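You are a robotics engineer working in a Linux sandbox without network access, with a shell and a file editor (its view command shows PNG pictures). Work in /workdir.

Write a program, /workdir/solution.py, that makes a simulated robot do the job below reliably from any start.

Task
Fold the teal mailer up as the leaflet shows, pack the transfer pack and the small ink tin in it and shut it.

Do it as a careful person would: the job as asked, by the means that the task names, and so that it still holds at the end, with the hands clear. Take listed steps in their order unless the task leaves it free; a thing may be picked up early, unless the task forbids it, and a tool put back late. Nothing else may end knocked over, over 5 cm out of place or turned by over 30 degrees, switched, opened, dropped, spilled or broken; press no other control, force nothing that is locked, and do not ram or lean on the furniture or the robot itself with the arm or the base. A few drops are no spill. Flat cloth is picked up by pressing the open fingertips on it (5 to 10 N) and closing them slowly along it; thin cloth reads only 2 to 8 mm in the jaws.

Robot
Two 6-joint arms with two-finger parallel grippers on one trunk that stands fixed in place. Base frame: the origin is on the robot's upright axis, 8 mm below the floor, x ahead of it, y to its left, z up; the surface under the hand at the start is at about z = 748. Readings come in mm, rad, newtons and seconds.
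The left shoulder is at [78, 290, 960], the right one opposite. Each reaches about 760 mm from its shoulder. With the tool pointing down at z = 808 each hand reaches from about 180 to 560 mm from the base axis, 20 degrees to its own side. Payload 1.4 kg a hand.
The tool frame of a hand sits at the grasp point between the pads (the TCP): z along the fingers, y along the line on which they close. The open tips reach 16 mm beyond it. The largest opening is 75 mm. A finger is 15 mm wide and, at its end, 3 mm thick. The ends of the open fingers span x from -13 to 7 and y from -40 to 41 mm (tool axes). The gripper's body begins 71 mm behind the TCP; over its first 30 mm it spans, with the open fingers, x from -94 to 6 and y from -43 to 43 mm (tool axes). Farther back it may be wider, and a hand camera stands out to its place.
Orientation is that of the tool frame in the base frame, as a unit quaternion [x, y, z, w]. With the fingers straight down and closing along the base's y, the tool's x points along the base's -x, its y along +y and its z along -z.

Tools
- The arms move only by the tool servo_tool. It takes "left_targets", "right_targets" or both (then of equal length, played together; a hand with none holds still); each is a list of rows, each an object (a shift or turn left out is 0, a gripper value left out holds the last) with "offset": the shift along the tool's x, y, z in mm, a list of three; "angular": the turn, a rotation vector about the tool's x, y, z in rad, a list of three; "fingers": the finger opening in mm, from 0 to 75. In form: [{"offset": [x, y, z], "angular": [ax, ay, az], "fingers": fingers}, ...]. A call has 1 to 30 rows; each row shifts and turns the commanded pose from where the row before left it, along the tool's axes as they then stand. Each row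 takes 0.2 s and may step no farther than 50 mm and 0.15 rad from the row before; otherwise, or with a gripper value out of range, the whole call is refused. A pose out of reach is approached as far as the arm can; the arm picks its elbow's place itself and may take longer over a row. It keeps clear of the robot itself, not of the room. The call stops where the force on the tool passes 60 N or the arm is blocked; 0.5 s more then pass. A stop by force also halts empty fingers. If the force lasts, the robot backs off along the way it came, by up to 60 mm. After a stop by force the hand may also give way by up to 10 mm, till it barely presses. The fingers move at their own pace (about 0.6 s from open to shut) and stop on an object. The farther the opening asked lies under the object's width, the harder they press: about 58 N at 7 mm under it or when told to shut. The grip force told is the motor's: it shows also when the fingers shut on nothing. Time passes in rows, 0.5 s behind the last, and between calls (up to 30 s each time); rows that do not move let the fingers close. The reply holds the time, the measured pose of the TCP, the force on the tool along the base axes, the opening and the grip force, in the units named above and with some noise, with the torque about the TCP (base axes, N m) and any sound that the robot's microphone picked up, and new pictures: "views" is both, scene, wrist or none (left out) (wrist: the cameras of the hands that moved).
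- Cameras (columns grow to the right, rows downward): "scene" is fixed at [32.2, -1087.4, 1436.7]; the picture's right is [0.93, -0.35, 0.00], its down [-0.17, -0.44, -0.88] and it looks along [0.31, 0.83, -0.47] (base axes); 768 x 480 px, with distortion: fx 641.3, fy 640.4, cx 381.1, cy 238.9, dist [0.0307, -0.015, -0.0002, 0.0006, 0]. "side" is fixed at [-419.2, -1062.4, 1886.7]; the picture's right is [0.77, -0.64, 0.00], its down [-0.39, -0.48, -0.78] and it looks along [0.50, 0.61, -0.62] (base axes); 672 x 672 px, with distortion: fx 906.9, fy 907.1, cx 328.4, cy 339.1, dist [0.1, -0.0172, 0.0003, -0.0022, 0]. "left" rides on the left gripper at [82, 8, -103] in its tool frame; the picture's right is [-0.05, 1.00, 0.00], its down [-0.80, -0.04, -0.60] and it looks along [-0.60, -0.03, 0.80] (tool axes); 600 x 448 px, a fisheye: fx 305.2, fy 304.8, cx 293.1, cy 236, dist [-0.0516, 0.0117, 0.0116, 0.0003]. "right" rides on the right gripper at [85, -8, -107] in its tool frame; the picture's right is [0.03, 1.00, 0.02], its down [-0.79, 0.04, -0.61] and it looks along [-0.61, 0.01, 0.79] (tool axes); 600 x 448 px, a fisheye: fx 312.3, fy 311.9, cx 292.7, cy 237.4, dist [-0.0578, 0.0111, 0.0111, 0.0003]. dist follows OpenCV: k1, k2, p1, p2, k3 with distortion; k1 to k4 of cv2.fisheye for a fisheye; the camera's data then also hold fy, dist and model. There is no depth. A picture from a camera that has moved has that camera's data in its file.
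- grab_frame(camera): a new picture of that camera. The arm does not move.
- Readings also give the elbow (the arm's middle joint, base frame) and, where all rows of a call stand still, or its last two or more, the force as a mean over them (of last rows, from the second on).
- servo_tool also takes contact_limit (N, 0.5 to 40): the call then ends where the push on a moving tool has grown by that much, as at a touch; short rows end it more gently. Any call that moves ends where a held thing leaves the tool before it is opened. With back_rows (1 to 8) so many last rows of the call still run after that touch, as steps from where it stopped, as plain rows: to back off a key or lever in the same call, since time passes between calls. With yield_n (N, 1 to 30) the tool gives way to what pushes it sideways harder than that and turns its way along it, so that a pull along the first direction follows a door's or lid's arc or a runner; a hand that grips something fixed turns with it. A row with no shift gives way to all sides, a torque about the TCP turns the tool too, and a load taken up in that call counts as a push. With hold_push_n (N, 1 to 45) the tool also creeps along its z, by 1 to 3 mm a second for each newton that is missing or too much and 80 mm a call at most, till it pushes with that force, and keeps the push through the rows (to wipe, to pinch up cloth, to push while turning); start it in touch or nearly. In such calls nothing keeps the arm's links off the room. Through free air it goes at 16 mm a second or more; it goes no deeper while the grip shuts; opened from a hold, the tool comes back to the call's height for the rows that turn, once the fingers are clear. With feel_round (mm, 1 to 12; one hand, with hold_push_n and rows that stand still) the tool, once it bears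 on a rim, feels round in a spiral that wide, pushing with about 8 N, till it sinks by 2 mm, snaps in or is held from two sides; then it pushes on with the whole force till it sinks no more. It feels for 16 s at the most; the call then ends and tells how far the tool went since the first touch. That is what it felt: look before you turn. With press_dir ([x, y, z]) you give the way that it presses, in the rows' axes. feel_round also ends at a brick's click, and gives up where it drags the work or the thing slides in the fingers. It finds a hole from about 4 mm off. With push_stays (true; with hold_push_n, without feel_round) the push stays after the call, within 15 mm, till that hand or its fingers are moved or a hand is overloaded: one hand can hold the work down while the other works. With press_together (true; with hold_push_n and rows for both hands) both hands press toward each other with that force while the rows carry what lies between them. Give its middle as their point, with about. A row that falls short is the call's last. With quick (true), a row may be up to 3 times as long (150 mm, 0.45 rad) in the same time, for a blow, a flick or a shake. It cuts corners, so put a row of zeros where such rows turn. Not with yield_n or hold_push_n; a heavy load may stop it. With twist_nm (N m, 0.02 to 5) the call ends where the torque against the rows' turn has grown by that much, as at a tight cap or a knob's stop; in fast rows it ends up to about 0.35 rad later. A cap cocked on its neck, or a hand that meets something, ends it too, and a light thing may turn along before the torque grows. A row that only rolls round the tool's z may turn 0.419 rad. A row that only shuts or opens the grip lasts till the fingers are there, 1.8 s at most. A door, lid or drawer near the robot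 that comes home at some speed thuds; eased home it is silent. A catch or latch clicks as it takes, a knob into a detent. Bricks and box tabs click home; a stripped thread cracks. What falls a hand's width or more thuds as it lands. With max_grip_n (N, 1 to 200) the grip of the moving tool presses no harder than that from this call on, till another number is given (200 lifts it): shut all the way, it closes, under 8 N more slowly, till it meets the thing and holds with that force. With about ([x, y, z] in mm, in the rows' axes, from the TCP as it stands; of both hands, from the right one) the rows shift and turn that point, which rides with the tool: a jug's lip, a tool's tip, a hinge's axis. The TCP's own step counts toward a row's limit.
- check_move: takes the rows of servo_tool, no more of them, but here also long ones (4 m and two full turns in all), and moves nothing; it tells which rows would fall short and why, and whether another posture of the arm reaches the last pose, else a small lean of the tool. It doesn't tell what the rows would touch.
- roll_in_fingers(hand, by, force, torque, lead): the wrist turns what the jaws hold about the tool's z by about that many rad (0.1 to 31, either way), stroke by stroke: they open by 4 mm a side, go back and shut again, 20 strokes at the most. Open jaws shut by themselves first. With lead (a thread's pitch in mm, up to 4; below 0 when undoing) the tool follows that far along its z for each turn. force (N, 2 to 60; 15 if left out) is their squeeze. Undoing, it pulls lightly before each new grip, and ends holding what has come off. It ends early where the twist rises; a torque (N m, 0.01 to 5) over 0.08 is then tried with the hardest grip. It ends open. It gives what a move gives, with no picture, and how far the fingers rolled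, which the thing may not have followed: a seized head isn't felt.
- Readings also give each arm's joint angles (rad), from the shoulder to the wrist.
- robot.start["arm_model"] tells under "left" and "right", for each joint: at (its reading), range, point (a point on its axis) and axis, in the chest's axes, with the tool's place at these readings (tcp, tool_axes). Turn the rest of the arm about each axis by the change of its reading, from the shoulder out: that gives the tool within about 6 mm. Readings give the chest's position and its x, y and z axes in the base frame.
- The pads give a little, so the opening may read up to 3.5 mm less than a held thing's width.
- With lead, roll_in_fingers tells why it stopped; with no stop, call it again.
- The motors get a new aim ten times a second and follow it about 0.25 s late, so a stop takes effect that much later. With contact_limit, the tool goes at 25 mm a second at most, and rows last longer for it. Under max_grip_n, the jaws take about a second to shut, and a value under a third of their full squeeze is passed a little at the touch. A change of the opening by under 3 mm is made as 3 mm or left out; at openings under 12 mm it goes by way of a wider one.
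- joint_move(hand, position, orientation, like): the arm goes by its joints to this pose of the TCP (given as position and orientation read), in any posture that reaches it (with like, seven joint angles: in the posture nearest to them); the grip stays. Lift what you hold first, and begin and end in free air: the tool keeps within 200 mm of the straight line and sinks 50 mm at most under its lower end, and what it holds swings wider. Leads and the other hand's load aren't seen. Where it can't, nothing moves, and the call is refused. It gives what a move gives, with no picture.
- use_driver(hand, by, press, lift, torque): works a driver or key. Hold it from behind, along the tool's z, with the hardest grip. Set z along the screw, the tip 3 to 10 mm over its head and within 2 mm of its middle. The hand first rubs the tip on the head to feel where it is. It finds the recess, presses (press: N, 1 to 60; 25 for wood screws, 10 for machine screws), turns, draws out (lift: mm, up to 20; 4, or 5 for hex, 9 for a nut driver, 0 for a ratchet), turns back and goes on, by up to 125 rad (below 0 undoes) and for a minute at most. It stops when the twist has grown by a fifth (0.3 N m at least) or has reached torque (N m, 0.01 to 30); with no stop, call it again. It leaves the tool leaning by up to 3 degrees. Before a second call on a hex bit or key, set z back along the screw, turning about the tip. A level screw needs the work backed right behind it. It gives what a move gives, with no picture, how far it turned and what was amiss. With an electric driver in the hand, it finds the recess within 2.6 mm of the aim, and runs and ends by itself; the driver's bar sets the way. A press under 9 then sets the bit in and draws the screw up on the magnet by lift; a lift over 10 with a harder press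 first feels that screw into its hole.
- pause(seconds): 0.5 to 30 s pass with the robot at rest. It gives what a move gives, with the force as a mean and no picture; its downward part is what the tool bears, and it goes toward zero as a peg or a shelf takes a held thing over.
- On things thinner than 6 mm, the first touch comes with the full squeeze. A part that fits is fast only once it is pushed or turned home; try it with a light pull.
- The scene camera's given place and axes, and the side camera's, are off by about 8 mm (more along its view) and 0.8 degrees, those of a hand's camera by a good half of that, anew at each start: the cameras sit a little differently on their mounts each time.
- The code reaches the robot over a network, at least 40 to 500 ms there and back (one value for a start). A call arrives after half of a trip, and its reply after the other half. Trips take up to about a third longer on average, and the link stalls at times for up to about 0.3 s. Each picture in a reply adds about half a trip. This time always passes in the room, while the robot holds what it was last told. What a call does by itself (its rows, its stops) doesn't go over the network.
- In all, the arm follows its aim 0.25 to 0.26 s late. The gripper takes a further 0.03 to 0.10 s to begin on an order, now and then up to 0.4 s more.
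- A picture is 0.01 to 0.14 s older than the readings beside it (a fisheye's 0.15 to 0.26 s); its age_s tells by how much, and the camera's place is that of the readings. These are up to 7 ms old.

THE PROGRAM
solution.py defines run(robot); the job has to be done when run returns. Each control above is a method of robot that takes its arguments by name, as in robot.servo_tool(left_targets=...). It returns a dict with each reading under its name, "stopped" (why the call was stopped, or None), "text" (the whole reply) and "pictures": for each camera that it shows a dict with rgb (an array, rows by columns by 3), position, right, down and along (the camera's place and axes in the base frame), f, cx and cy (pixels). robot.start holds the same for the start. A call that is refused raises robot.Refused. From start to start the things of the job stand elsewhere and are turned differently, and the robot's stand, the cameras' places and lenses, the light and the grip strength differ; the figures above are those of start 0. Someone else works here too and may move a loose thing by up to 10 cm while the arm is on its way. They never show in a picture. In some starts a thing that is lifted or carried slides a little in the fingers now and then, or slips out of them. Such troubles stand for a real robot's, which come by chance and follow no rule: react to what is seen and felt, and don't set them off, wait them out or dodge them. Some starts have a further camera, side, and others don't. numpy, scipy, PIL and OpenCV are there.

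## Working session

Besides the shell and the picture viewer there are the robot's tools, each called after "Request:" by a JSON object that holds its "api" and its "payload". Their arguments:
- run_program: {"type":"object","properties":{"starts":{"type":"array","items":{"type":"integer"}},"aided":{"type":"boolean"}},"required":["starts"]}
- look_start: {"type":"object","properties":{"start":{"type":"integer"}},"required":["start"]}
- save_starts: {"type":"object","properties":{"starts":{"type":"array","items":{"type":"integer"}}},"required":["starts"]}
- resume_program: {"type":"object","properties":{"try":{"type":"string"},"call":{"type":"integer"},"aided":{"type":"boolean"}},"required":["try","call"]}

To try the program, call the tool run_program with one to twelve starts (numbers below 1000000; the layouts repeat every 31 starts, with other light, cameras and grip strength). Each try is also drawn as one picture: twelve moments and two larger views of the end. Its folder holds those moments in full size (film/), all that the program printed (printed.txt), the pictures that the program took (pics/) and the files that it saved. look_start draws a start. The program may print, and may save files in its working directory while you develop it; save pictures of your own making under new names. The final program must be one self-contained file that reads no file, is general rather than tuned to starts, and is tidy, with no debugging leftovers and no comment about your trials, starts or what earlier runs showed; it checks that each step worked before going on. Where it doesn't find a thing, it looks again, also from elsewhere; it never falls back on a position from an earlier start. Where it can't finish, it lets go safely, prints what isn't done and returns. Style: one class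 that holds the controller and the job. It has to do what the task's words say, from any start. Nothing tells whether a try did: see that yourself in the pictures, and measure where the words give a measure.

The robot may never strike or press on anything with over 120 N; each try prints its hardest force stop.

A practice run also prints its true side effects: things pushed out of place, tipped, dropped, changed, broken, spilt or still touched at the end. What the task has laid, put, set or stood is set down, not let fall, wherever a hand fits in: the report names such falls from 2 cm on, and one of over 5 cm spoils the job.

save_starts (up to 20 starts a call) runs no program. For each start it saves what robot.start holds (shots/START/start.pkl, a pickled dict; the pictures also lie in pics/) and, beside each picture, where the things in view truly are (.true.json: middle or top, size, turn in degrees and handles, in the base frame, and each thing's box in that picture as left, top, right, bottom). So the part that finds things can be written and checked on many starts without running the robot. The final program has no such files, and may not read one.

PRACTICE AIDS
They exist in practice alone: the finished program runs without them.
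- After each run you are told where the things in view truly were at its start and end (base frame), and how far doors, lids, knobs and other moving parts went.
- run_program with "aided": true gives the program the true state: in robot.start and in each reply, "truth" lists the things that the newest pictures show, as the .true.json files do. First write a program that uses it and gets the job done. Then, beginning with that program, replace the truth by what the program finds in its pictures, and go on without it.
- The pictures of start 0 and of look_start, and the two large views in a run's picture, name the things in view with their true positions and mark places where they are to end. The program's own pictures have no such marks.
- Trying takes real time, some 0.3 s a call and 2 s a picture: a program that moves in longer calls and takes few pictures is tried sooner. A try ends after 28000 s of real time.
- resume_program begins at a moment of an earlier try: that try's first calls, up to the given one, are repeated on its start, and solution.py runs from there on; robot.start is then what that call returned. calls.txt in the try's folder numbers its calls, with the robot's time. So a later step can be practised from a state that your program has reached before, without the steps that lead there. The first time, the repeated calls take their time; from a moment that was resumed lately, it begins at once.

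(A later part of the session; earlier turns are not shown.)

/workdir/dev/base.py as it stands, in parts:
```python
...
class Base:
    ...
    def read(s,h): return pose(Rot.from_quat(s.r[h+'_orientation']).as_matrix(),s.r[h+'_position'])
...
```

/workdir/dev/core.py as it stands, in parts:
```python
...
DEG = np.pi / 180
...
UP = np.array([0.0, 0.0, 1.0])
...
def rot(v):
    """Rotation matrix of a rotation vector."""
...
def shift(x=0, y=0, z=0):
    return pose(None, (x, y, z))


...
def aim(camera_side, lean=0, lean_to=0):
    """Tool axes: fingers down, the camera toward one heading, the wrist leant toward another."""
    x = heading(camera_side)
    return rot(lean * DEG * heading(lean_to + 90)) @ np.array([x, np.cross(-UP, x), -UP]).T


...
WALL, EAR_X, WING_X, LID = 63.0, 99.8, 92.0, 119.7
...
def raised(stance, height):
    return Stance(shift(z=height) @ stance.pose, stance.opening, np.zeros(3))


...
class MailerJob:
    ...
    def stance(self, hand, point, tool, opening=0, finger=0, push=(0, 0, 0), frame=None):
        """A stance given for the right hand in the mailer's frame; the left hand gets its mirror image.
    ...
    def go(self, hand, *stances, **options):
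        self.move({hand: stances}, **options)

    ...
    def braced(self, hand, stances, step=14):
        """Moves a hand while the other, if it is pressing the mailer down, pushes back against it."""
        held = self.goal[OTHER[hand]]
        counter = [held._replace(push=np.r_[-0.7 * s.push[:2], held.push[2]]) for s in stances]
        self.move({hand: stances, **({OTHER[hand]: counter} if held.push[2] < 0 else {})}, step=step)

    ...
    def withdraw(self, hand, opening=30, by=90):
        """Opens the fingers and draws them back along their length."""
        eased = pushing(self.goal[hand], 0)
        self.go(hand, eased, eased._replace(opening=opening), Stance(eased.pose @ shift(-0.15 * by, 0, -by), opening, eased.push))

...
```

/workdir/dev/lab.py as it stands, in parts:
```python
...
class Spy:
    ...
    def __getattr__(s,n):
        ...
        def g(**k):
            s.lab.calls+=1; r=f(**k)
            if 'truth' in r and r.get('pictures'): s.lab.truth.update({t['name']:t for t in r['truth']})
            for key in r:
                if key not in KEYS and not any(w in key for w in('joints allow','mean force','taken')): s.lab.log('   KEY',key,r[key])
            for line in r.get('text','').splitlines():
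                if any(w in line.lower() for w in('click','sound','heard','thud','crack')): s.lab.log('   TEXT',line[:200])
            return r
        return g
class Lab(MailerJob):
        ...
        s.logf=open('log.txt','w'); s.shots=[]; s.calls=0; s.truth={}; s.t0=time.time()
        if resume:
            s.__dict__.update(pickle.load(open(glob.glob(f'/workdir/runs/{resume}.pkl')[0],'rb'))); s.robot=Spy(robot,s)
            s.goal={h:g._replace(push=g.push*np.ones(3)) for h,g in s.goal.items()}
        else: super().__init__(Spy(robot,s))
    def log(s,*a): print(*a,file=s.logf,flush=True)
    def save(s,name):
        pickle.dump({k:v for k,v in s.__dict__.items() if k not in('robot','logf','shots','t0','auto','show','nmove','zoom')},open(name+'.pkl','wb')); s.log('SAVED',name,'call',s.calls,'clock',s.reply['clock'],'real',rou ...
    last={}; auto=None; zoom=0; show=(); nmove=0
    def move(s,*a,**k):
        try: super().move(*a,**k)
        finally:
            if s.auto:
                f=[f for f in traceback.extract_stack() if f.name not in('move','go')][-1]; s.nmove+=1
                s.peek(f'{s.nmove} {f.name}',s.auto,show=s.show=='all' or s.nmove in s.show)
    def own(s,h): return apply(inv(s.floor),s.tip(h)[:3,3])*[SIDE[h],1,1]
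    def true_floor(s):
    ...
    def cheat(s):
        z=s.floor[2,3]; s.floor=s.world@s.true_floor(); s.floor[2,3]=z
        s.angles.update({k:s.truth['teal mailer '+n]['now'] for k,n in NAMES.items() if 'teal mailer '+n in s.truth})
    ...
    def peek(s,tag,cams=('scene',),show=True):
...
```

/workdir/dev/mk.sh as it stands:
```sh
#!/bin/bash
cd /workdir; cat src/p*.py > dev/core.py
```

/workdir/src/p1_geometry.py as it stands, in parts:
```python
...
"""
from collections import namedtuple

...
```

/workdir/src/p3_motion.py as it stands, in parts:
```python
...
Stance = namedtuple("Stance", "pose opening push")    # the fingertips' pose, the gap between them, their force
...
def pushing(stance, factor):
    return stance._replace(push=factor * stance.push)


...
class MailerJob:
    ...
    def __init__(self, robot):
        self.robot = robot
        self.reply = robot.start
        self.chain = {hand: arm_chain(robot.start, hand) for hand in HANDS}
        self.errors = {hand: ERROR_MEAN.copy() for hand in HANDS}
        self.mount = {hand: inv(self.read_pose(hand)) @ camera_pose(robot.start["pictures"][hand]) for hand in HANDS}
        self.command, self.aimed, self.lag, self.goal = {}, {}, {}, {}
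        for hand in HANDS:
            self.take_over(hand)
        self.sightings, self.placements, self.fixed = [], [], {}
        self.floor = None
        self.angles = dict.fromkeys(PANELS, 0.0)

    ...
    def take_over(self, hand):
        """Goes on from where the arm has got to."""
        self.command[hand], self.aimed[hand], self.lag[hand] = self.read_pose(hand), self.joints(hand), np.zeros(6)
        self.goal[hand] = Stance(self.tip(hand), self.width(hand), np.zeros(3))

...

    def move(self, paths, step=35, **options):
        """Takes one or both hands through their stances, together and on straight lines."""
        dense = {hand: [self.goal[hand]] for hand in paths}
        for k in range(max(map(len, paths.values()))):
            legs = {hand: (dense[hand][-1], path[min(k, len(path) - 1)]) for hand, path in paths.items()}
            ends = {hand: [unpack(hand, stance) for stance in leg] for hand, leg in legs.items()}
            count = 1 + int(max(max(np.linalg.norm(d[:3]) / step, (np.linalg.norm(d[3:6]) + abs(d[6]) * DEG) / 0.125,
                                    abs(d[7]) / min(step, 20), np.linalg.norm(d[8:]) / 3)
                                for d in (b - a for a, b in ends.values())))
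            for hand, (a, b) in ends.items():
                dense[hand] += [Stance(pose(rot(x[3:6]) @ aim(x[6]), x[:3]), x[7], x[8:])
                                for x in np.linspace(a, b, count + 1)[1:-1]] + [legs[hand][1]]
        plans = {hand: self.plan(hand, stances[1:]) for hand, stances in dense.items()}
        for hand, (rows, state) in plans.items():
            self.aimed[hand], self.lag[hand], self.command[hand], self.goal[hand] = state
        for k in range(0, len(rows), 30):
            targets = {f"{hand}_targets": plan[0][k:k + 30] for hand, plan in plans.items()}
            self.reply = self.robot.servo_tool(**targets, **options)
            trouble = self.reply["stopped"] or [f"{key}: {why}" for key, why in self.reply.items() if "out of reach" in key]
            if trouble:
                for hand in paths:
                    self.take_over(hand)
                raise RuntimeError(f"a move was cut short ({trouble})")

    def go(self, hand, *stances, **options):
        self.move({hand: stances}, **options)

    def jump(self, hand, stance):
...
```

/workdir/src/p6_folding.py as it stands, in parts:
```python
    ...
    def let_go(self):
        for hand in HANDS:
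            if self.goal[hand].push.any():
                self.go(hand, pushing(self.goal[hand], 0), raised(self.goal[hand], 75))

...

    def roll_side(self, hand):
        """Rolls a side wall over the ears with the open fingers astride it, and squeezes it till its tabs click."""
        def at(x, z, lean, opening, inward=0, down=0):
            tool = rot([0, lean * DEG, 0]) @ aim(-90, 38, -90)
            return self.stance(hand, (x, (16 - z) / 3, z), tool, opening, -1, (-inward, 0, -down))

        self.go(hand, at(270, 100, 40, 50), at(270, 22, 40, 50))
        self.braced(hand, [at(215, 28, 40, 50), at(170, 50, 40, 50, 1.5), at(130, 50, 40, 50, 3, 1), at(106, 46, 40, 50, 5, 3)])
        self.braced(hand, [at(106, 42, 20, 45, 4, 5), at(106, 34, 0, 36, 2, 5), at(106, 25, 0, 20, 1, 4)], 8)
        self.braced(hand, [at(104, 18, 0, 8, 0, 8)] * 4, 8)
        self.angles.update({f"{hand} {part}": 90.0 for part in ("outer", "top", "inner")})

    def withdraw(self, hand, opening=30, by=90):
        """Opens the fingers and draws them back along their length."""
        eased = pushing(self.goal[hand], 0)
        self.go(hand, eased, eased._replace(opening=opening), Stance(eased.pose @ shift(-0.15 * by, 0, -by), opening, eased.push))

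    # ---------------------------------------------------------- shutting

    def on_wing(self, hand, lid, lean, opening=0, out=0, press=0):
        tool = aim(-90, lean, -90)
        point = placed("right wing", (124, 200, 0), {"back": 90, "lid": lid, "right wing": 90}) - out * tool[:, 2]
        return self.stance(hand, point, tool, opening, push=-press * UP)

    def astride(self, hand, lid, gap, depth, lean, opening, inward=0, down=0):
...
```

Request:
{"api": "resume_program", "payload": {"try": "048_start8", "call": 303, "aided": true}}

```text
start 8: the program ran to its end; ended at 517 s after 18 calls; force stops 0; side effects: none; picture: runs/050_start8/film.png
truly, at the start (base frame, mm): teal mailer middle [378.0, -43.0, 740.0], turned -82.0 degrees; transfer pack middle [332.0, 269.0, 748.0], turned -17.0 degrees; teal mailer inside top [382.0, -43.0, 742.0], turned -82.0 degrees; small ink tin middle [333.0, -390.0, 749.0], turned 147.0 degrees; teal mailer left wall top middle [356.0, 125.0, 740.0], turned to 0.0 degrees (shut 90.0, open 0.0); teal mailer left outer wall middle [361.0, 90.0, 740.0], turned to 0.0 degrees (shut 90.0, open 0.0); teal mailer left inner wall middle [352.0, 159.0, 740.0], turned to 0.0 degrees (shut 90.0, open 0.0); teal mailer left front ear middle [271.0, 71.0, 740.0], turned to -0.0 degrees (shut 90.0, open 0.0); teal mailer right front ear middle [304.0, -182.0, 740.0], turned to -0.0 degrees (shut 90.0, open 0.0); teal mailer left back ear middle [453.0, 95.0, 740.0], turned to 0.0 degrees (shut 90.0, open 0.0); teal mailer front wall middle [286.0, -56.0, 740.0], turned to 0.0 degrees (shut 90.0, open 0.0); teal mailer right outer wall middle [396.0, -177.0, 740.0], turned to 0.0 degrees (shut 90.0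, open 0.0); teal mailer right wall top middle [401.0, -212.0, 740.0], turned to 0.0 degrees (shut 90.0, open 0.0); teal mailer right inner wall middle [405.0, -246.0, 740.0], turned to 0.0 degrees (shut 90.0, open 0.0); teal mailer back wall middle [471.0, -31.0, 740.0], turned to -0.0 degrees (shut 90.0, open 0.0); teal mailer right back ear middle [486.0, -158.0, 740.0], turned to 0.0 degrees (shut 90.0, open 0.0)
truly, at the end (base frame, mm): teal mailer middle [417.0, -5.0, 740.0], turned -94.0 degrees; transfer pack middle [326.0, 273.0, 748.0], turned -19.0 degrees; teal mailer inside top [421.0, -5.0, 742.0], turned -94.0 degrees; small ink tin middle [333.0, -390.0, 749.0], turned 147.0 degrees; teal mailer right wall top middle [410.0, -105.0, 803.0], turned to 92.9 degrees (shut 90.0, open 0.0); teal mailer left inner wall middle [425.0, 112.0, 813.0], turned to 52.2 degrees (shut 90.0, open 0.0); teal mailer left lid wing middle [514.0, 80.0, 864.0], turned to 92.8 degrees (shut 90.0, open 0.0); teal mailer right inner wall middle [410.0, -101.0, 772.0], turned to 86.4 degrees (shut 90.0, open 0.0); teal mailer right outer wall middle [410.0, -108.0, 772.0], turned to 89.6 degrees (shut 90.0, open 0.0); teal mailer right front ear middle [375.0, -102.0, 772.0], turned to 89.5 degrees (shut 90.0, open 0.0); teal mailer right back ear middle [446.0, -107.0, 773.0], turned to 89.5 degrees (shut 90.0, open 0.0); teal mailer right lid wing middle [502.0, -101.0, 864.0], turned to 94.6 degrees (shut 90.0, open 0.0); teal mailer left wall top middle [427.0, 138.0, 793.0], turned to 43.2 degrees (shut 90.0, open 0.0); teal mailer left back ear middle [460.0, 93.0, 773.0], turned to 89.0 degrees (shut 90.0, open 0.0); teal mailer left front ear middle [389.0, 100.0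, 772.0], turned to 85.3 degrees (shut 90.0, open 0.0); teal mailer left outer wall middle [425.0, 119.0, 765.0], turned to 50.5 degrees (shut 90.0, open 0.0)
truly, parts that move: teal mailer left wall top turns from 90 (shut) to 0 (open) degrees: 0 at the start, 0 to 43.2 on the way, 43.2 at the end; teal mailer left outer wall turns from 90 (shut) to 0 (open) degrees: 0 at the start, 0 to 50.6 on the way, 50.5 at the end; teal mailer left inner wall turns from 90 (shut) to 0 (open) degrees: 0 at the start, 0 to 52.2 on the way, 52.2 at the end; teal mailer left front ear turns from 90 (shut) to 0 (open) degrees: -0 at the start, -0 to 85.3 on the way, 85.3 at the end; teal mailer right front ear turns from 90 (shut) to 0 (open) degrees: -0 at the start, -0 to 90 on the way, 89.5 at the end; teal mailer left back ear turns from 90 (shut) to 0 (open) degrees: 0 at the start, 0 to 89 on the way, 89 at the end; teal mailer front wall turns from 90 (shut) to 0 (open) degrees: 0 at the start, 0 to 88 on the way, 88 at the end; teal mailer right outer wall turns from 90 (shut) to 0 (open) degrees: 0 at the start, 0 to 90.4 on the way, 89.6 at the end
```

```bash
cd /workdir && ./L
```

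```text
/workdir/runs/050_start8
view | Lbe=89 Lfe=85 Lo=51 Lt=43 Li=52 Lw=93 Rbe=90 Rfe=90 Ro=90 Rt=74 Ri=105 Rw=95 | box[0 0 0] l[71 1 129] e[1 1 -1] f[1 -4 -1] w60 r[130 2 131] e[0 2 1] f[-2 1 0]
over | F=88 | box[0 0 0] l[71 1 129] e[1 1 -1] f[2 -3 0] w60 r[99 -10 68] e[-1 0 0] f[0 -1 3]
f5 | Rt=78 Ri=101 | box[0 0 0] l[71 1 129] e[1 1 -1] f[1 -3 0] w60 r[100 -10 67] e[0 0 2] f[0 -1 8]
 KEY heard click, click
 TEXT heard: click, click
f10 | Rt=81 Ri=99 | box[0 0 0] l[71 1 129] e[1 1 -1] f[0 -3 0] w60 r[100 -11 66] e[0 -1 1] f[0 -1 14]
f20 | Rt=90 Ri=90 | box[0 0 0] l[71 1 129] e[1 1 -1] f[0 -3 0] w60 r[101 -12 64] e[1 -2 -1] f[1 -1 24]
f30 | Rt=94 Ri=86 | box[0 0 0] l[71 1 129] e[1 1 -1] f[1 -3 -1] w60 r[104 -15 58] e[4 -5 -7] f[1 -3 32]
off | | box[0 0 0] l[71 1 129] e[1 1 -1] f[2 -3 1] w60 r[99 -8 109] e[-1 2 -1] f[0 0 -2]
```

View /workdir/v/m.png

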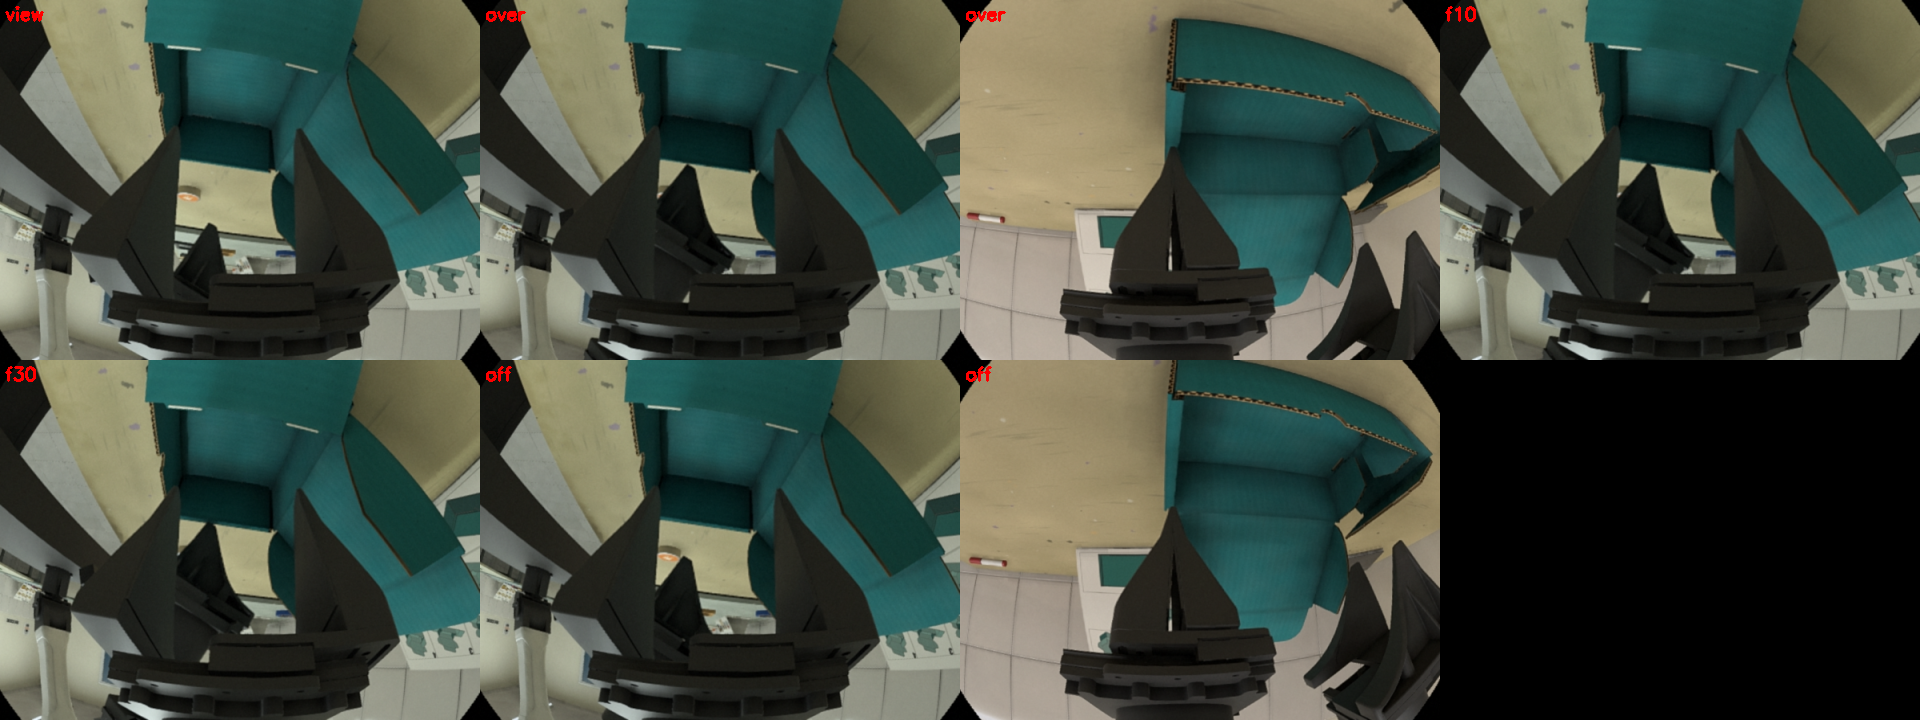

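```bash
cd /workdir && cat > solution.py <<'E'
import sys; sys.path.insert(0,'/workdir/dev')
from lab import *
def run(robot):
    s=Lab(robot,'048*/l'); S=s.stance; R,L='right','left'; hand=L; self=s
    def at(x, z, lean, opening, inward=0, down=0):
        tool = rot([0, lean * DEG, 0]) @ aim(-90, np.interp(z, (10, 45), (28, 38)), -90)
        return self.stance(hand, (x, (28 - z) / 2.2, z), tool, opening, -1, (-inward, 0, -down))
    self.go(hand, at(270, 100, 40, 50), at(270, 22, 40, 50))
    self.braced(hand, [at(215, 28, 40, 50), at(170, 50, 40, 50, 1.5), at(130, 50, 40, 50, 3, 1), at(106, 46, 40, 50, 5, 3)])
    s.auto=(L,); s.show='all'
    self.braced(hand, [at(106, 42, 20, 45, 4, 5), at(106, 34, 0, 36, 3, 7), at(106, 22, 0, 26, 3, 10), at(106, 12, 0, 24, 3, 10)], 8)
    self.braced(hand, [at(100, 12, 0, 0, 0, 10)] * 4, 8)
    self.go(hand, *[at(100, 12, 0, 0, 0, 24)] * 2)
    for g in(40,28,20,14):
        self.go(hand, *[at(100, 12, 0, 0, 0, 24)] * 2, max_grip_n=g)
    self.go(hand, at(100, 8, 0, 0, 0, 3), max_grip_n=200)
    s.withdraw(L)
E
python3 dev/dry.py
```

```text
braced:722 card 3 right rail right inner
braced:722 arms 24 left wrist wrist
dry ok
```

Request:
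{"api": "resume_program", "payload": {"try": "048_start8", "call": 290, "aided": true}}

```text
start 8: the program crashed; ended at 493 s after 4 calls; force stops 0; side effects: order box left side is still touched; order box left inner is still touched; picture: runs/051_start8/film.png
truly, at the start (base frame, mm): teal mailer middle [378.0, -43.0, 740.0], turned -82.0 degrees; transfer pack middle [332.0, 269.0, 748.0], turned -17.0 degrees; teal mailer inside top [382.0, -43.0, 742.0], turned -82.0 degrees; small ink tin middle [333.0, -390.0, 749.0], turned 147.0 degrees; teal mailer left wall top middle [356.0, 125.0, 740.0], turned to 0.0 degrees (shut 90.0, open 0.0); teal mailer left outer wall middle [361.0, 90.0, 740.0], turned to 0.0 degrees (shut 90.0, open 0.0); teal mailer left inner wall middle [352.0, 159.0, 740.0], turned to 0.0 degrees (shut 90.0, open 0.0); teal mailer left front ear middle [271.0, 71.0, 740.0], turned to -0.0 degrees (shut 90.0, open 0.0); teal mailer right front ear middle [304.0, -182.0, 740.0], turned to -0.0 degrees (shut 90.0, open 0.0); teal mailer left back ear middle [453.0, 95.0, 740.0], turned to 0.0 degrees (shut 90.0, open 0.0); teal mailer front wall middle [286.0, -56.0, 740.0], turned to 0.0 degrees (shut 90.0, open 0.0); teal mailer right outer wall middle [396.0, -177.0, 740.0], turned to 0.0 degrees (shut 90.0, open 0.0); teal mailer right wall top middle [401.0, -212.0, 740.0], turned to 0.0 degrees (shut 90.0, open 0.0); teal mailer right inner wall middle [405.0, -246.0, 740.0], turned to 0.0 degrees (shut 90.0, open 0.0); teal mailer back wall middle [471.0, -31.0, 740.0], turned to -0.0 degrees (shut 90.0, open 0.0); teal mailer right back ear middle [486.0, -158.0, 740.0], turned to 0.0 degrees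 (shut 90.0, open 0.0)
truly, at the end (base frame, mm): teal mailer middle [417.0, -6.0, 741.0], turned -94.0 degrees; transfer pack middle [326.0, 273.0, 748.0], turned -19.0 degrees; teal mailer inside top [421.0, -6.0, 742.0], turned -94.0 degrees; small ink tin middle [333.0, -390.0, 749.0], turned 147.0 degrees; teal mailer left inner wall middle [423.0, 84.0, 775.0], turned to 86.7 degrees (shut 90.0, open 0.0); teal mailer left outer wall middle [424.0, 97.0, 772.0], turned to 89.9 degrees (shut 90.0, open 0.0); teal mailer left front ear middle [388.0, 96.0, 772.0], turned to 89.6 degrees (shut 90.0, open 0.0); teal mailer right inner wall middle [411.0, -102.0, 774.0], turned to 104.7 degrees (shut 90.0, open 0.0); teal mailer left wall top middle [424.0, 94.0, 804.0], turned to 80.3 degrees (shut 90.0, open 0.0); teal mailer left back ear middle [461.0, 92.0, 774.0], turned to 89.6 degrees (shut 90.0, open 0.0); teal mailer right outer wall middle [411.0, -109.0, 772.0], turned to 89.7 degrees (shut 90.0, open 0.0); teal mailer right back ear middle [448.0, -108.0, 774.0], turned to 89.5 degrees (shut 90.0, open 0.0); teal mailer right wall top middle [411.0, -106.0, 805.0], turned to 74.4 degrees (shut 90.0, open 0.0); teal mailer front wall middle [355.0, -2.0, 772.0], turned to 87.8 degrees (shut 90.0, open 0.0); teal mailer back wall middle [482.0, -10.0, 772.0], turned to 83.8 degrees (shut 90.0, open 0.0); teal mailer left lid wing middle [518.0, 79.0, 863.0], turned to 92.8 degrees (shut 90.0, open 0.0)
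truly, parts that move: teal mailer left wall top turns from 90 (shut) to 0 (open) degrees: 0 at the start, -0.1 to 80.4 on the way, 80.3 at the end; teal mailer left outer wall turns from 90 (shut) to 0 (open) degrees: 0 at the start, 0 to 90.4 on the way, 89.9 at the end; teal mailer left inner wall turns from 90 (shut) to 0 (open) degrees: 0 at the start, -1.5 to 86.7 on the way, 86.7 at the end; teal mailer left front ear turns from 90 (shut) to 0 (open) degrees: -0 at the start, -0 to 90.6 on the way, 89.6 at the end; teal mailer right front ear turns from 90 (shut) to 0 (open) degrees: -0 at the start, -0 to 89.6 on the way, 89.6 at the end; teal mailer left back ear turns from 90 (shut) to 0 (open) degrees: 0 at the start, 0 to 90.4 on the way, 89.6 at the end; teal mailer front wall turns from 90 (shut) to 0 (open) degrees: 0 at the start, 0 to 87.9 on the way, 87.8 at the end; teal mailer right outer wall turns from 90 (shut) to 0 (open) degrees: 0 at the start, 0 to 89.9 on the way, 89.7 at the end
Traceback (most recent call last):
  File "solution.py", line 11, in run
    self.braced(hand, [at(106, 42, 20, 45, 4, 5), at(106, 34, 0, 36, 3, 7), at(106, 22, 0, 26, 3, 10), at(106, 12, 0, 24, 3, 10)], 8)
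    ~~~~~~~~~~~^^^^^^^^^^^^^^^^^^^^^^^^^^^^^^^^^^^^^^^^^^^^^^^^^^^^^^^^^^^^^^^^^^^^^^^^^^^^^^^^^^^^^^^^^^^^^^^^^^^^^^^^^^^^^^^^^^^^^^
  File "/workdir/dev/core.py", line 722, in braced
    self.move({hand: stances, **({OTHER[hand]: counter} if held.push[2] < 0 else {})}, step=step)
    ~~~~~~~~~^^^^^^^^^^^^^^^^^^^^^^^^^^^^^^^^^^^^^^^^^^^^^^^^^^^^^^^^^^^^^^^^^^^^^^^^^^^^^^^^^^^^
  File "/workdir/dev/lab.py", line 35, in move
    try: super().move(*a,**k)
         ~~~~~~~~~~~~^^^^^^^^
  File "/workdir/dev/core.py", line 569, in move
    raise RuntimeError(f"a move was cut short ({trouble})")
RuntimeError: a move was cut short (stopped in row 12 (left hand): the held thing left the tool; the commanded pose is now the measured one)
```

```bash
cd /workdir && ./L
```

```text
/workdir/runs/051_start8
 KEY stopped in row 12 (left hand) the held thing left the tool; the commanded pose is now the measured one
1 braced | B=84 F=88 Lbe=90 Lfe=90 Lo=90 Lt=80 Li=87 Rbe=90 Rfe=90 Ro=90 Rt=74 Ri=105 | box[2 1 1] l[92 -6 5] e[0 0 0] f[1 1 0] w23 g4 r[57 5 5] e[0 0 0] f[-1 1 1]
    try: super().move(*a,**k)
         ~~~~~~~~~~~~^^^^^^^^
  File "/workdir/dev/core.py", line 569, in move
    raise RuntimeError(f"a move was cut short ({trouble})")
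RuntimeError: a move was cut short (stopped in row 12 (left hand): the held thing left the tool; the commanded pose is now the measured one)
```

View /workdir/v/m.png

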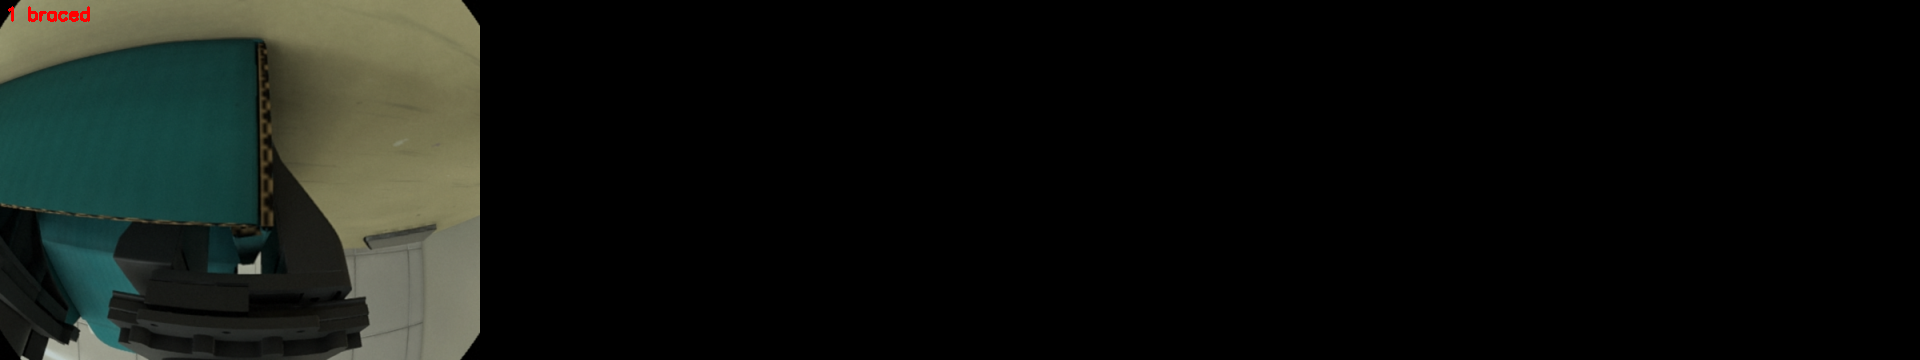

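```bash
cd /workdir && python3 - <<'E'
p='src/p3_motion.py'; s=open(p).read()
s=s.replace("""                for hand in paths:
                    self.take_over(hand)
                raise RuntimeError(f"a move was cut short ({trouble})")
""","""                for hand in paths:
                    self.take_over(hand)
                slid = re.search(r"row (\\d+).*left the tool", str(trouble))
                if not (slid and sliding):
                    raise RuntimeError(f"a move was cut short ({trouble})")
                return self.move({hand: stances[k + int(slid[1]):] for hand, stances in dense.items()}, step, sliding - 1, **options)
""")
s=s.replace('''    def move(self, paths, step=35, **options):
        """Takes one or both hands through their stances, together and on straight lines."""''','''    def move(self, paths, step=35, sliding=0, **options):
        """Takes one or both hands through their stances, together and on straight lines.

        sliding: how often to go on when the robot stops because card has slid between the fingers.
        """''')
open(p,'w').write(s)
p='src/p1_geometry.py'; s=open(p).read()
s=s.replace('from collections import namedtuple','import re\nfrom collections import namedtuple'); open(p,'w').write(s)
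p='src/p6_folding.py'; s=open(p).read()
s=s.replace("if held.push[2] < 0 else {})}, step=step)","if held.push[2] < 0 else {})}, step, sliding=3)"); open(p,'w').write(s)
E
sed -i 's/at(106, 22, 0, 26, 3, 10), at(106, 12, 0, 24, 3, 10)/at(106, 24, 0, 26, 3, 7), at(106, 14, 0, 24, 3, 5)/; s/\* 2)/* 2,sliding=2)/; s/max_grip_n=/sliding=2,max_grip_n=/' solution.py && python3 dev/dry.py
```

```text
braced:729 card 3 right rail right inner
braced:729 arms 22 left wrist wrist
dry ok
```

Request:
{"api": "resume_program", "payload": {"try": "048_start8", "call": 290, "aided": true}}

```text
start 8: the program ran to its end; ended at 506 s after 20 calls; force stops 0; side effects: order box is still touched; picture: runs/052_start8/film.png
truly, at the start (base frame, mm): teal mailer middle [378.0, -43.0, 740.0], turned -82.0 degrees; transfer pack middle [332.0, 269.0, 748.0], turned -17.0 degrees; teal mailer inside top [382.0, -43.0, 742.0], turned -82.0 degrees; small ink tin middle [333.0, -390.0, 749.0], turned 147.0 degrees; teal mailer left wall top middle [356.0, 125.0, 740.0], turned to 0.0 degrees (shut 90.0, open 0.0); teal mailer left outer wall middle [361.0, 90.0, 740.0], turned to 0.0 degrees (shut 90.0, open 0.0); teal mailer left inner wall middle [352.0, 159.0, 740.0], turned to 0.0 degrees (shut 90.0, open 0.0); teal mailer left front ear middle [271.0, 71.0, 740.0], turned to -0.0 degrees (shut 90.0, open 0.0); teal mailer right front ear middle [304.0, -182.0, 740.0], turned to -0.0 degrees (shut 90.0, open 0.0); teal mailer left back ear middle [453.0, 95.0, 740.0], turned to 0.0 degrees (shut 90.0, open 0.0); teal mailer front wall middle [286.0, -56.0, 740.0], turned to 0.0 degrees (shut 90.0, open 0.0); teal mailer right outer wall middle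 [396.0, -177.0, 740.0], turned to 0.0 degrees (shut 90.0, open 0.0); teal mailer right wall top middle [401.0, -212.0, 740.0], turned to 0.0 degrees (shut 90.0, open 0.0); teal mailer right inner wall middle [405.0, -246.0, 740.0], turned to 0.0 degrees (shut 90.0, open 0.0); teal mailer back wall middle [471.0, -31.0, 740.0], turned to -0.0 degrees (shut 90.0, open 0.0); teal mailer right back ear middle [486.0, -158.0, 740.0], turned to 0.0 degrees (shut 90.0, open 0.0)
truly, at the end (base frame, mm): teal mailer middle [418.0, -4.0, 740.0], turned -94.0 degrees; transfer pack middle [326.0, 273.0, 748.0], turned -19.0 degrees; teal mailer inside top [422.0, -5.0, 742.0], turned -94.0 degrees; small ink tin middle [333.0, -390.0, 749.0], turned 147.0 degrees; teal mailer right inner wall middle [410.0, -101.0, 774.0], turned to 104.7 degrees (shut 90.0, open 0.0); teal mailer right outer wall middle [410.0, -108.0, 772.0], turned to 89.8 degrees (shut 90.0, open 0.0); teal mailer left wall top middle [425.0, 95.0, 805.0], turned to 73.0 degrees (shut 90.0, open 0.0); teal mailer right front ear middle [374.0, -102.0, 772.0], turned to 89.6 degrees (shut 90.0, open 0.0); teal mailer right back ear middle [447.0, -107.0, 774.0], turned to 89.9 degrees (shut 90.0, open 0.0); teal mailer right wall top middle [410.0, -104.0, 804.0], turned to 74.4 degrees (shut 90.0, open 0.0); teal mailer left front ear middle [390.0, 98.0, 772.0], turned to 89.6 degrees (shut 90.0, open 0.0); teal mailer left inner wall middle [425.0, 92.0, 774.0], turned to 106.1 degrees (shut 90.0, open 0.0); teal mailer left outer wall middle [426.0, 99.0, 772.0], turned to 89.9 degrees (shut 90.0, open 0.0); teal mailer front wall middle [355.0, 0.0, 772.0], turned to 87.2 degrees (shut 90.0, open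 0.0); teal mailer back wall middle [483.0, -10.0, 772.0], turned to 83.3 degrees (shut 90.0, open 0.0); teal mailer left back ear middle [463.0, 92.0, 774.0], turned to 89.6 degrees (shut 90.0, open 0.0)
truly, parts that move: teal mailer left wall top turns from 90 (shut) to 0 (open) degrees: 0 at the start, 0 to 74.3 on the way, 73 at the end; teal mailer left outer wall turns from 90 (shut) to 0 (open) degrees: 0 at the start, 0 to 90.4 on the way, 89.9 at the end; teal mailer left inner wall turns from 90 (shut) to 0 (open) degrees: 0 at the start, 0 to 110.3 on the way, 106.1 at the end; teal mailer left front ear turns from 90 (shut) to 0 (open) degrees: -0 at the start, -0 to 90.6 on the way, 89.6 at the end; teal mailer right front ear turns from 90 (shut) to 0 (open) degrees: -0 at the start, -0 to 89.6 on the way, 89.6 at the end; teal mailer left back ear turns from 90 (shut) to 0 (open) degrees: 0 at the start, 0 to 90.4 on the way, 89.6 at the end; teal mailer front wall turns from 90 (shut) to 0 (open) degrees: 0 at the start, 0 to 87.9 on the way, 87.2 at the end; teal mailer right outer wall turns from 90 (shut) to 0 (open) degrees: 0 at the start, 0 to 89.8 on the way, 89.8 at the end
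```

```bash
cd /workdir && ./L
```

```text
/workdir/runs/052_start8
1 braced | B=83 F=88 Lbe=90 Lfe=90 Lo=89 Lt=73 Li=94 Lw=93 Rbe=90 Ro=90 Rt=74 Ri=105 Rw=95 | box[1 0 0] l[92 -3 8] e[-2 -9 -6] f[2 -1 2] w24 g2 r[58 2 2] e[0 -3 -1] f[3 -4 25]
2 braced | Lt=70 Li=110 | box[1 0 0] l[101 -2 7] e[1 -10 -5] f[-1 -2 13] w8 g60 r[60 2 1] e[2 -3 -2] f[1 -4 24]
3 run | | box[1 0 0] l[102 -8 2] e[2 -15 -10] f[-1 -3 27] w8 g60 r[60 2 1] e[2 -3 -2] f[1 -3 24]
4 run | | box[1 0 0] l[102 -8 2] e[2 -15 -10] f[-1 -4 26] w8 g37 r[60 2 1] e[2 -3 -2] f[0 -3 23]
5 run | | box[1 0 0] l[102 -8 2] e[2 -15 -10] f[-2 -3 26] w9 g31 r[60 2 1] e[2 -3 -2] f[0 -3 24]
6 run | | box[1 0 0] l[102 -8 2] e[2 -15 -10] f[-1 -4 25] w9 g20 r[60 2 1] e[2 -3 -2] f[-1 -2 24]
7 run | Lt=74 Li=106 | box[1 0 0] l[102 -8 2] e[2 -15 -10] f[-1 -4 25] w9 g13 r[60 2 1] e[2 -3 -2] f[1 -3 24]
8 run | | box[1 2 0] l[102 2 7] e[2 -8 -1] f[1 -6 3] w8 g60 r[59 2 1] e[1 -3 -2] f[-1 -4 22]
9 withdraw | Rfe=90 | box[0 2 0] l[101 -21 93] e[1 1 0] f[1 0 -2] w30 r[59 2 1] e[1 -3 -2] f[-1 -3 25]
```

```bash
cd /workdir && cat > solution.py <<'E'
import sys; sys.path.insert(0,'/workdir/dev')
from lab import *
def run(robot):
    s=Lab(robot,'048*/l'); S=s.stance; R,L='right','left'; hand=L; self=s
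    def at(x, z, lean, opening, inward=0, down=0):
        tool = rot([0, lean * DEG, 0]) @ aim(-90, np.interp(z, (22, 45), (28, 38)), -90)
        return self.stance(hand, (x, (38 - z) / 1.5, z), tool, opening, -1, (-inward, 0, -down))
    self.go(hand, raised(at(270, 22, 40, 50),78), at(270, 22, 40, 50))
    self.braced(hand, [at(215, 28, 40, 50), at(170, 50, 40, 50, 1.5), at(130, 50, 40, 50, 3, 1), at(106, 46, 40, 50, 5, 3)])
    s.auto=(L,); s.show='all'
    self.braced(hand, [at(106, 42, 20, 45, 4, 5), at(106, 34, 0, 36, 2, 5), at(106, 24, 0, 20, 1, 3)], 8)
    self.braced(hand, [at(100, 24, 0, 0, 0, 3)] * 4, 8)
    self.go(hand, *[at(100, 22, 0, 0, 0, 24)] * 2,sliding=2)
    for g in(40,28,20,14,9):
        self.go(hand, *[at(100, 22, 0, 0, 0, 24)] * 2,sliding=2, max_grip_n=g)
    self.go(hand, at(100, 12, 0, 0, 0, 3),sliding=2)
    s.withdraw(L)
E
python3 dev/dry.py
```

```text
braced:729 card 3 right rail right inner
braced:729 arms 24 left wrist wrist
dry ok
```

Request:
{"api": "resume_program", "payload": {"try": "048_start8", "call": 290, "aided": true}}

```text
start 8: the program ran to its end; ended at 508 s after 22 calls; force stops 0; side effects: order box is still touched; picture: runs/053_start8/film.png
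truly, at the start (base frame, mm): teal mailer middle [378.0, -43.0, 740.0], turned -82.0 degrees; transfer pack middle [332.0, 269.0, 748.0], turned -17.0 degrees; teal mailer inside top [382.0, -43.0, 742.0], turned -82.0 degrees; small ink tin middle [333.0, -390.0, 749.0], turned 147.0 degrees; teal mailer left wall top middle [356.0, 125.0, 740.0], turned to 0.0 degrees (shut 90.0, open 0.0); teal mailer left outer wall middle [361.0, 90.0, 740.0], turned to 0.0 degrees (shut 90.0, open 0.0); teal mailer left inner wall middle [352.0, 159.0, 740.0], turned to 0.0 degrees (shut 90.0, open 0.0); teal mailer left front ear middle [271.0, 71.0, 740.0], turned to -0.0 degrees (shut 90.0, open 0.0); teal mailer right front ear middle [304.0, -182.0, 740.0], turned to -0.0 degrees (shut 90.0, open 0.0); teal mailer left back ear middle [453.0, 95.0, 740.0], turned to 0.0 degrees (shut 90.0, open 0.0); teal mailer front wall middle [286.0, -56.0, 740.0], turned to 0.0 degrees (shut 90.0, open 0.0); teal mailer right outer wall middle [396.0, -177.0, 740.0], turned to 0.0 degrees (shut 90.0, open 0.0); teal mailer right wall top middle [401.0, -212.0, 740.0], turned to 0.0 degrees (shut 90.0, open 0.0); teal mailer right inner wall middle [405.0, -246.0, 740.0], turned to 0.0 degrees (shut 90.0, open 0.0); teal mailer back wall middle [471.0, -31.0, 740.0], turned to -0.0 degrees (shut 90.0, open 0.0); teal mailer right back ear middle [486.0, -158.0, 740.0], turned to 0.0 degrees (shut 90.0, open 0.0)
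truly, at the end (base frame, mm): teal mailer middle [417.0, -5.0, 740.0], turned -94.0 degrees; transfer pack middle [326.0, 273.0, 748.0], turned -19.0 degrees; teal mailer inside top [421.0, -5.0, 742.0], turned -94.0 degrees; small ink tin middle [333.0, -390.0, 749.0], turned 147.0 degrees; teal mailer right inner wall middle [410.0, -101.0, 774.0], turned to 104.4 degrees (shut 90.0, open 0.0); teal mailer right outer wall middle [410.0, -108.0, 772.0], turned to 89.7 degrees (shut 90.0, open 0.0); teal mailer left wall top middle [424.0, 95.0, 804.0], turned to 78.7 degrees (shut 90.0, open 0.0); teal mailer right front ear middle [375.0, -102.0, 772.0], turned to 89.6 degrees (shut 90.0, open 0.0); teal mailer right back ear middle [446.0, -107.0, 773.0], turned to 89.5 degrees (shut 90.0, open 0.0); teal mailer right wall top middle [410.0, -105.0, 804.0], turned to 74.8 degrees (shut 90.0, open 0.0); teal mailer left inner wall middle [424.0, 91.0, 774.0], turned to 100.5 degrees (shut 90.0, open 0.0); teal mailer front wall middle [354.0, 0.0, 772.0], turned to 87.5 degrees (shut 90.0, open 0.0); teal mailer left front ear middle [389.0, 98.0, 772.0], turned to 89.5 degrees (shut 90.0, open 0.0); teal mailer left outer wall middle [425.0, 98.0, 772.0], turned to 89.6 degrees (shut 90.0, open 0.0); teal mailer back wall middle [481.0, -10.0, 772.0], turned to 85.5 degrees (shut 90.0, open 0.0); teal mailer left back ear middle [461.0, 92.0, 773.0], turned to 89.5 degrees (shut 90.0, open 0.0)
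truly, parts that move: teal mailer left wall top turns from 90 (shut) to 0 (open) degrees: 0 at the start, 0 to 79.8 on the way, 78.7 at the end; teal mailer left outer wall turns from 90 (shut) to 0 (open) degrees: 0 at the start, 0 to 90.4 on the way, 89.6 at the end; teal mailer left inner wall turns from 90 (shut) to 0 (open) degrees: 0 at the start, 0 to 109.2 on the way, 100.5 at the end; teal mailer left front ear turns from 90 (shut) to 0 (open) degrees: -0 at the start, -0 to 90.4 on the way, 89.5 at the end; teal mailer right front ear turns from 90 (shut) to 0 (open) degrees: -0 at the start, -0 to 89.6 on the way, 89.6 at the end; teal mailer left back ear turns from 90 (shut) to 0 (open) degrees: 0 at the start, 0 to 90.4 on the way, 89.5 at the end; teal mailer front wall turns from 90 (shut) to 0 (open) degrees: 0 at the start, 0 to 87.9 on the way, 87.5 at the end; teal mailer right outer wall turns from 90 (shut) to 0 (open) degrees: 0 at the start, 0 to 89.8 on the way, 89.7 at the end
```

```bash
cd /workdir && ./L
```

```text
/workdir/runs/053_start8
1 braced | B=84 F=88 Lbe=90 Lfe=90 Lo=90 Lt=78 Li=89 Lw=93 Rbe=90 Ro=90 Rt=74 Ri=105 Rw=95 | box[0 0 0] l[96 3 23] e[0 -7 -1] f[1 -3 3] w20 g2 r[59 2 2] e[1 -3 -1] f[0 -4 24]
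2 braced | Lt=71 Li=109 | box[1 0 0] l[101 4 23] e[1 -6 -1] f[-1 0 5] w8 g60 r[60 2 1] e[2 -3 -2] f[1 -4 24]
3 run | | box[1 0 0] l[102 -3 14] e[2 -13 -8] f[1 -6 27] w8 g60 r[60 3 1] e[2 -2 -2] f[0 -4 24]
4 run | | box[1 0 0] l[102 -3 15] e[2 -13 -7] f[0 -7 26] w8 g37 r[60 3 1] e[2 -2 -2] f[0 -3 25]
5 run | | box[1 0 0] l[102 -3 15] e[2 -14 -7] f[1 -4 27] w9 g30 r[60 3 1] e[2 -2 -2] f[0 -5 24]
6 run | | box[1 0 0] l[102 -3 15] e[2 -14 -7] f[1 -4 27] w9 g19 r[60 3 1] e[2 -2 -2] f[-1 -4 25]
7 run | Lt=76 Li=104 | box[1 1 0] l[102 -3 14] e[2 -14 -8] f[1 -4 26] w9 g14 r[60 3 1] e[2 -2 -2] f[0 -3 24]
8 run | Lt=79 Li=102 | box[1 1 0] l[102 -3 14] e[2 -14 -8] f[0 -4 26] w9 g14 r[60 3 1] e[2 -2 -2] f[0 -3 25]
 KEY heard click, click
 TEXT heard: click, click
9 run | | box[1 1 0] l[102 5 21] e[2 -13 9] f[0 -7 14] w9 g13 r[60 3 1] e[2 -2 -2] f[0 -4 24]
10 withdraw | B=86 Rfe=90 | box[1 1 0] l[101 -12 98] e[1 1 0] f[0 3 -3] w30 r[60 3 1] e[2 -2 -2] f[0 -3 26]
```

```bash
cd /workdir && python3 - <<'E'
p='src/p6_folding.py'; s=open(p).read()
a=s.index("    def roll_side"); b=s.index("    def withdraw")
s=s[:a]+'''    def roll_side(self, hand):
        """Rolls a side wall over the ears with the open fingers astride it, squeezes it and draws its tabs down."""
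        def at(x, z, lean, opening, inward=0, down=0):
            tool = rot([0, lean * DEG, 0]) @ aim(-90, np.interp(z, (22, 45), (28, 38)) if x < 120 else 38, -90)
            return self.stance(hand, (x, (38 - z) / 1.5, z), tool, opening, -1, (-inward, 0, -down))

        self.go(hand, raised(at(270, 22, 40, 50), 78), at(270, 22, 40, 50))
        self.braced(hand, [at(215, 28, 40, 50), at(170, 50, 40, 50, 1.5), at(130, 50, 40, 50, 3, 1), at(106, 46, 40, 50, 5, 3)])
        self.braced(hand, [at(106, 42, 20, 45, 4, 5), at(106, 34, 0, 36, 2, 5), at(106, 25, 0, 20, 1, 3)], 8)
        self.braced(hand, [at(100, 25, 0, 0, 0, 3)] * 4, 8)
        self.go(hand, at(100, 22, 0, 0, 0, 22), sliding=3)
        for grip in (10, 5, 2):
            if self.clicks < 2:
                self.go(hand, *[at(100, 22, 0, 0, 0, down) for down in (22, 22, 19, 22, 19, 22)], sliding=3, max_grip_n=grip)
        self.withdraw(hand)
        self.angles.update({f"{hand} {part}": 90.0 for part in ("outer", "top", "inner")})

    def press_side(self, hand):
        """Presses a rolled side wall home from above."""
        top = self.stance(hand, (100, -8, WALL + 3), aim(0), 44, push=-UP)
        self.go(hand, raised(top, 35), raised(top, 8))
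        self.go(hand, pushing(top, 0), pushing(top, 20), pushing(top, 20), pushing(top, 0), raised(top, 35), step=12)

'''+s[b:]
s=s.replace("""        self.go(hand, eased, eased._replace(opening=opening), Stance(eased.pose @ shift(-0.15 * by, 0, -by), opening, eased.push))""","""        self.go(hand, eased, sliding=3)
        self.go(hand, eased._replace(opening=opening), Stance(eased.pose @ shift(-0.15 * by, 0, -by), opening, eased.push),
                sliding=3, max_grip_n=200)""")
open(p,'w').write(s)
p='src/p3_motion.py'; s=open(p).read()
s=s.replace("""            trouble = self.reply["stopped"]""","""            self.clicks += str(self.reply.get("heard")).count("click")
            trouble = self.reply["stopped"]""")
s=s.replace("""        self.floor = None
""","""        self.floor, self.clicks = None, 0
""")
open(p,'w').write(s)
p='dev/lab.py'; s=open(p).read()
s=s.replace("last={}; auto=None;","clicks=0; last={}; auto=None;")
a=s.index("            for line in r.get('text'"); b=s.index("            return r\n        return g")
s=s[:a]+s[b:]
open(p,'w').write(s)
E
cat > solution.py <<'E'
import sys; sys.path.insert(0,'/workdir/dev')
from lab import *
def run(robot):
    s=Lab(robot,'048*/l'); S=s.stance; R,L='right','left'; hand=L; self=s
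    s.auto=(L,); s.roll_side(L); s.let_go(); s.go(R,S(R,(130,0,110),aim(-60))); s.press_side(L); s.press_side(R); s.auto=None
    s.peek('open',('scene',L,R)); s.cheat(); s.save('o')
E
python3 dev/dry.py
```

```text
roll_side>braced:730 card 3 right rail right inner
roll_side>braced:730 arms 24 left wrist wrist
let_go:718 card 3 right rail right inner
press_side:898 arms -17 right wrist wrist
press_side:899 arms -17 right wrist wrist
dry ok
```

```bash
cd /workdir && sed -i 's/s.press_side(L); s.press_side(R);/s.press_side(L); s.go(L,S(L,(160,0,130),aim(-40,15,-40),60)); s.press_side(R); s.go(R,S(R,(160,0,130),aim(-40,15,-40),60));/' solution.py && python3 dev/dry.py
```

```text
roll_side>braced:730 card 3 right rail right inner
roll_side>braced:730 arms 24 left wrist wrist
let_go:718 card 3 right rail right inner
dry ok
```

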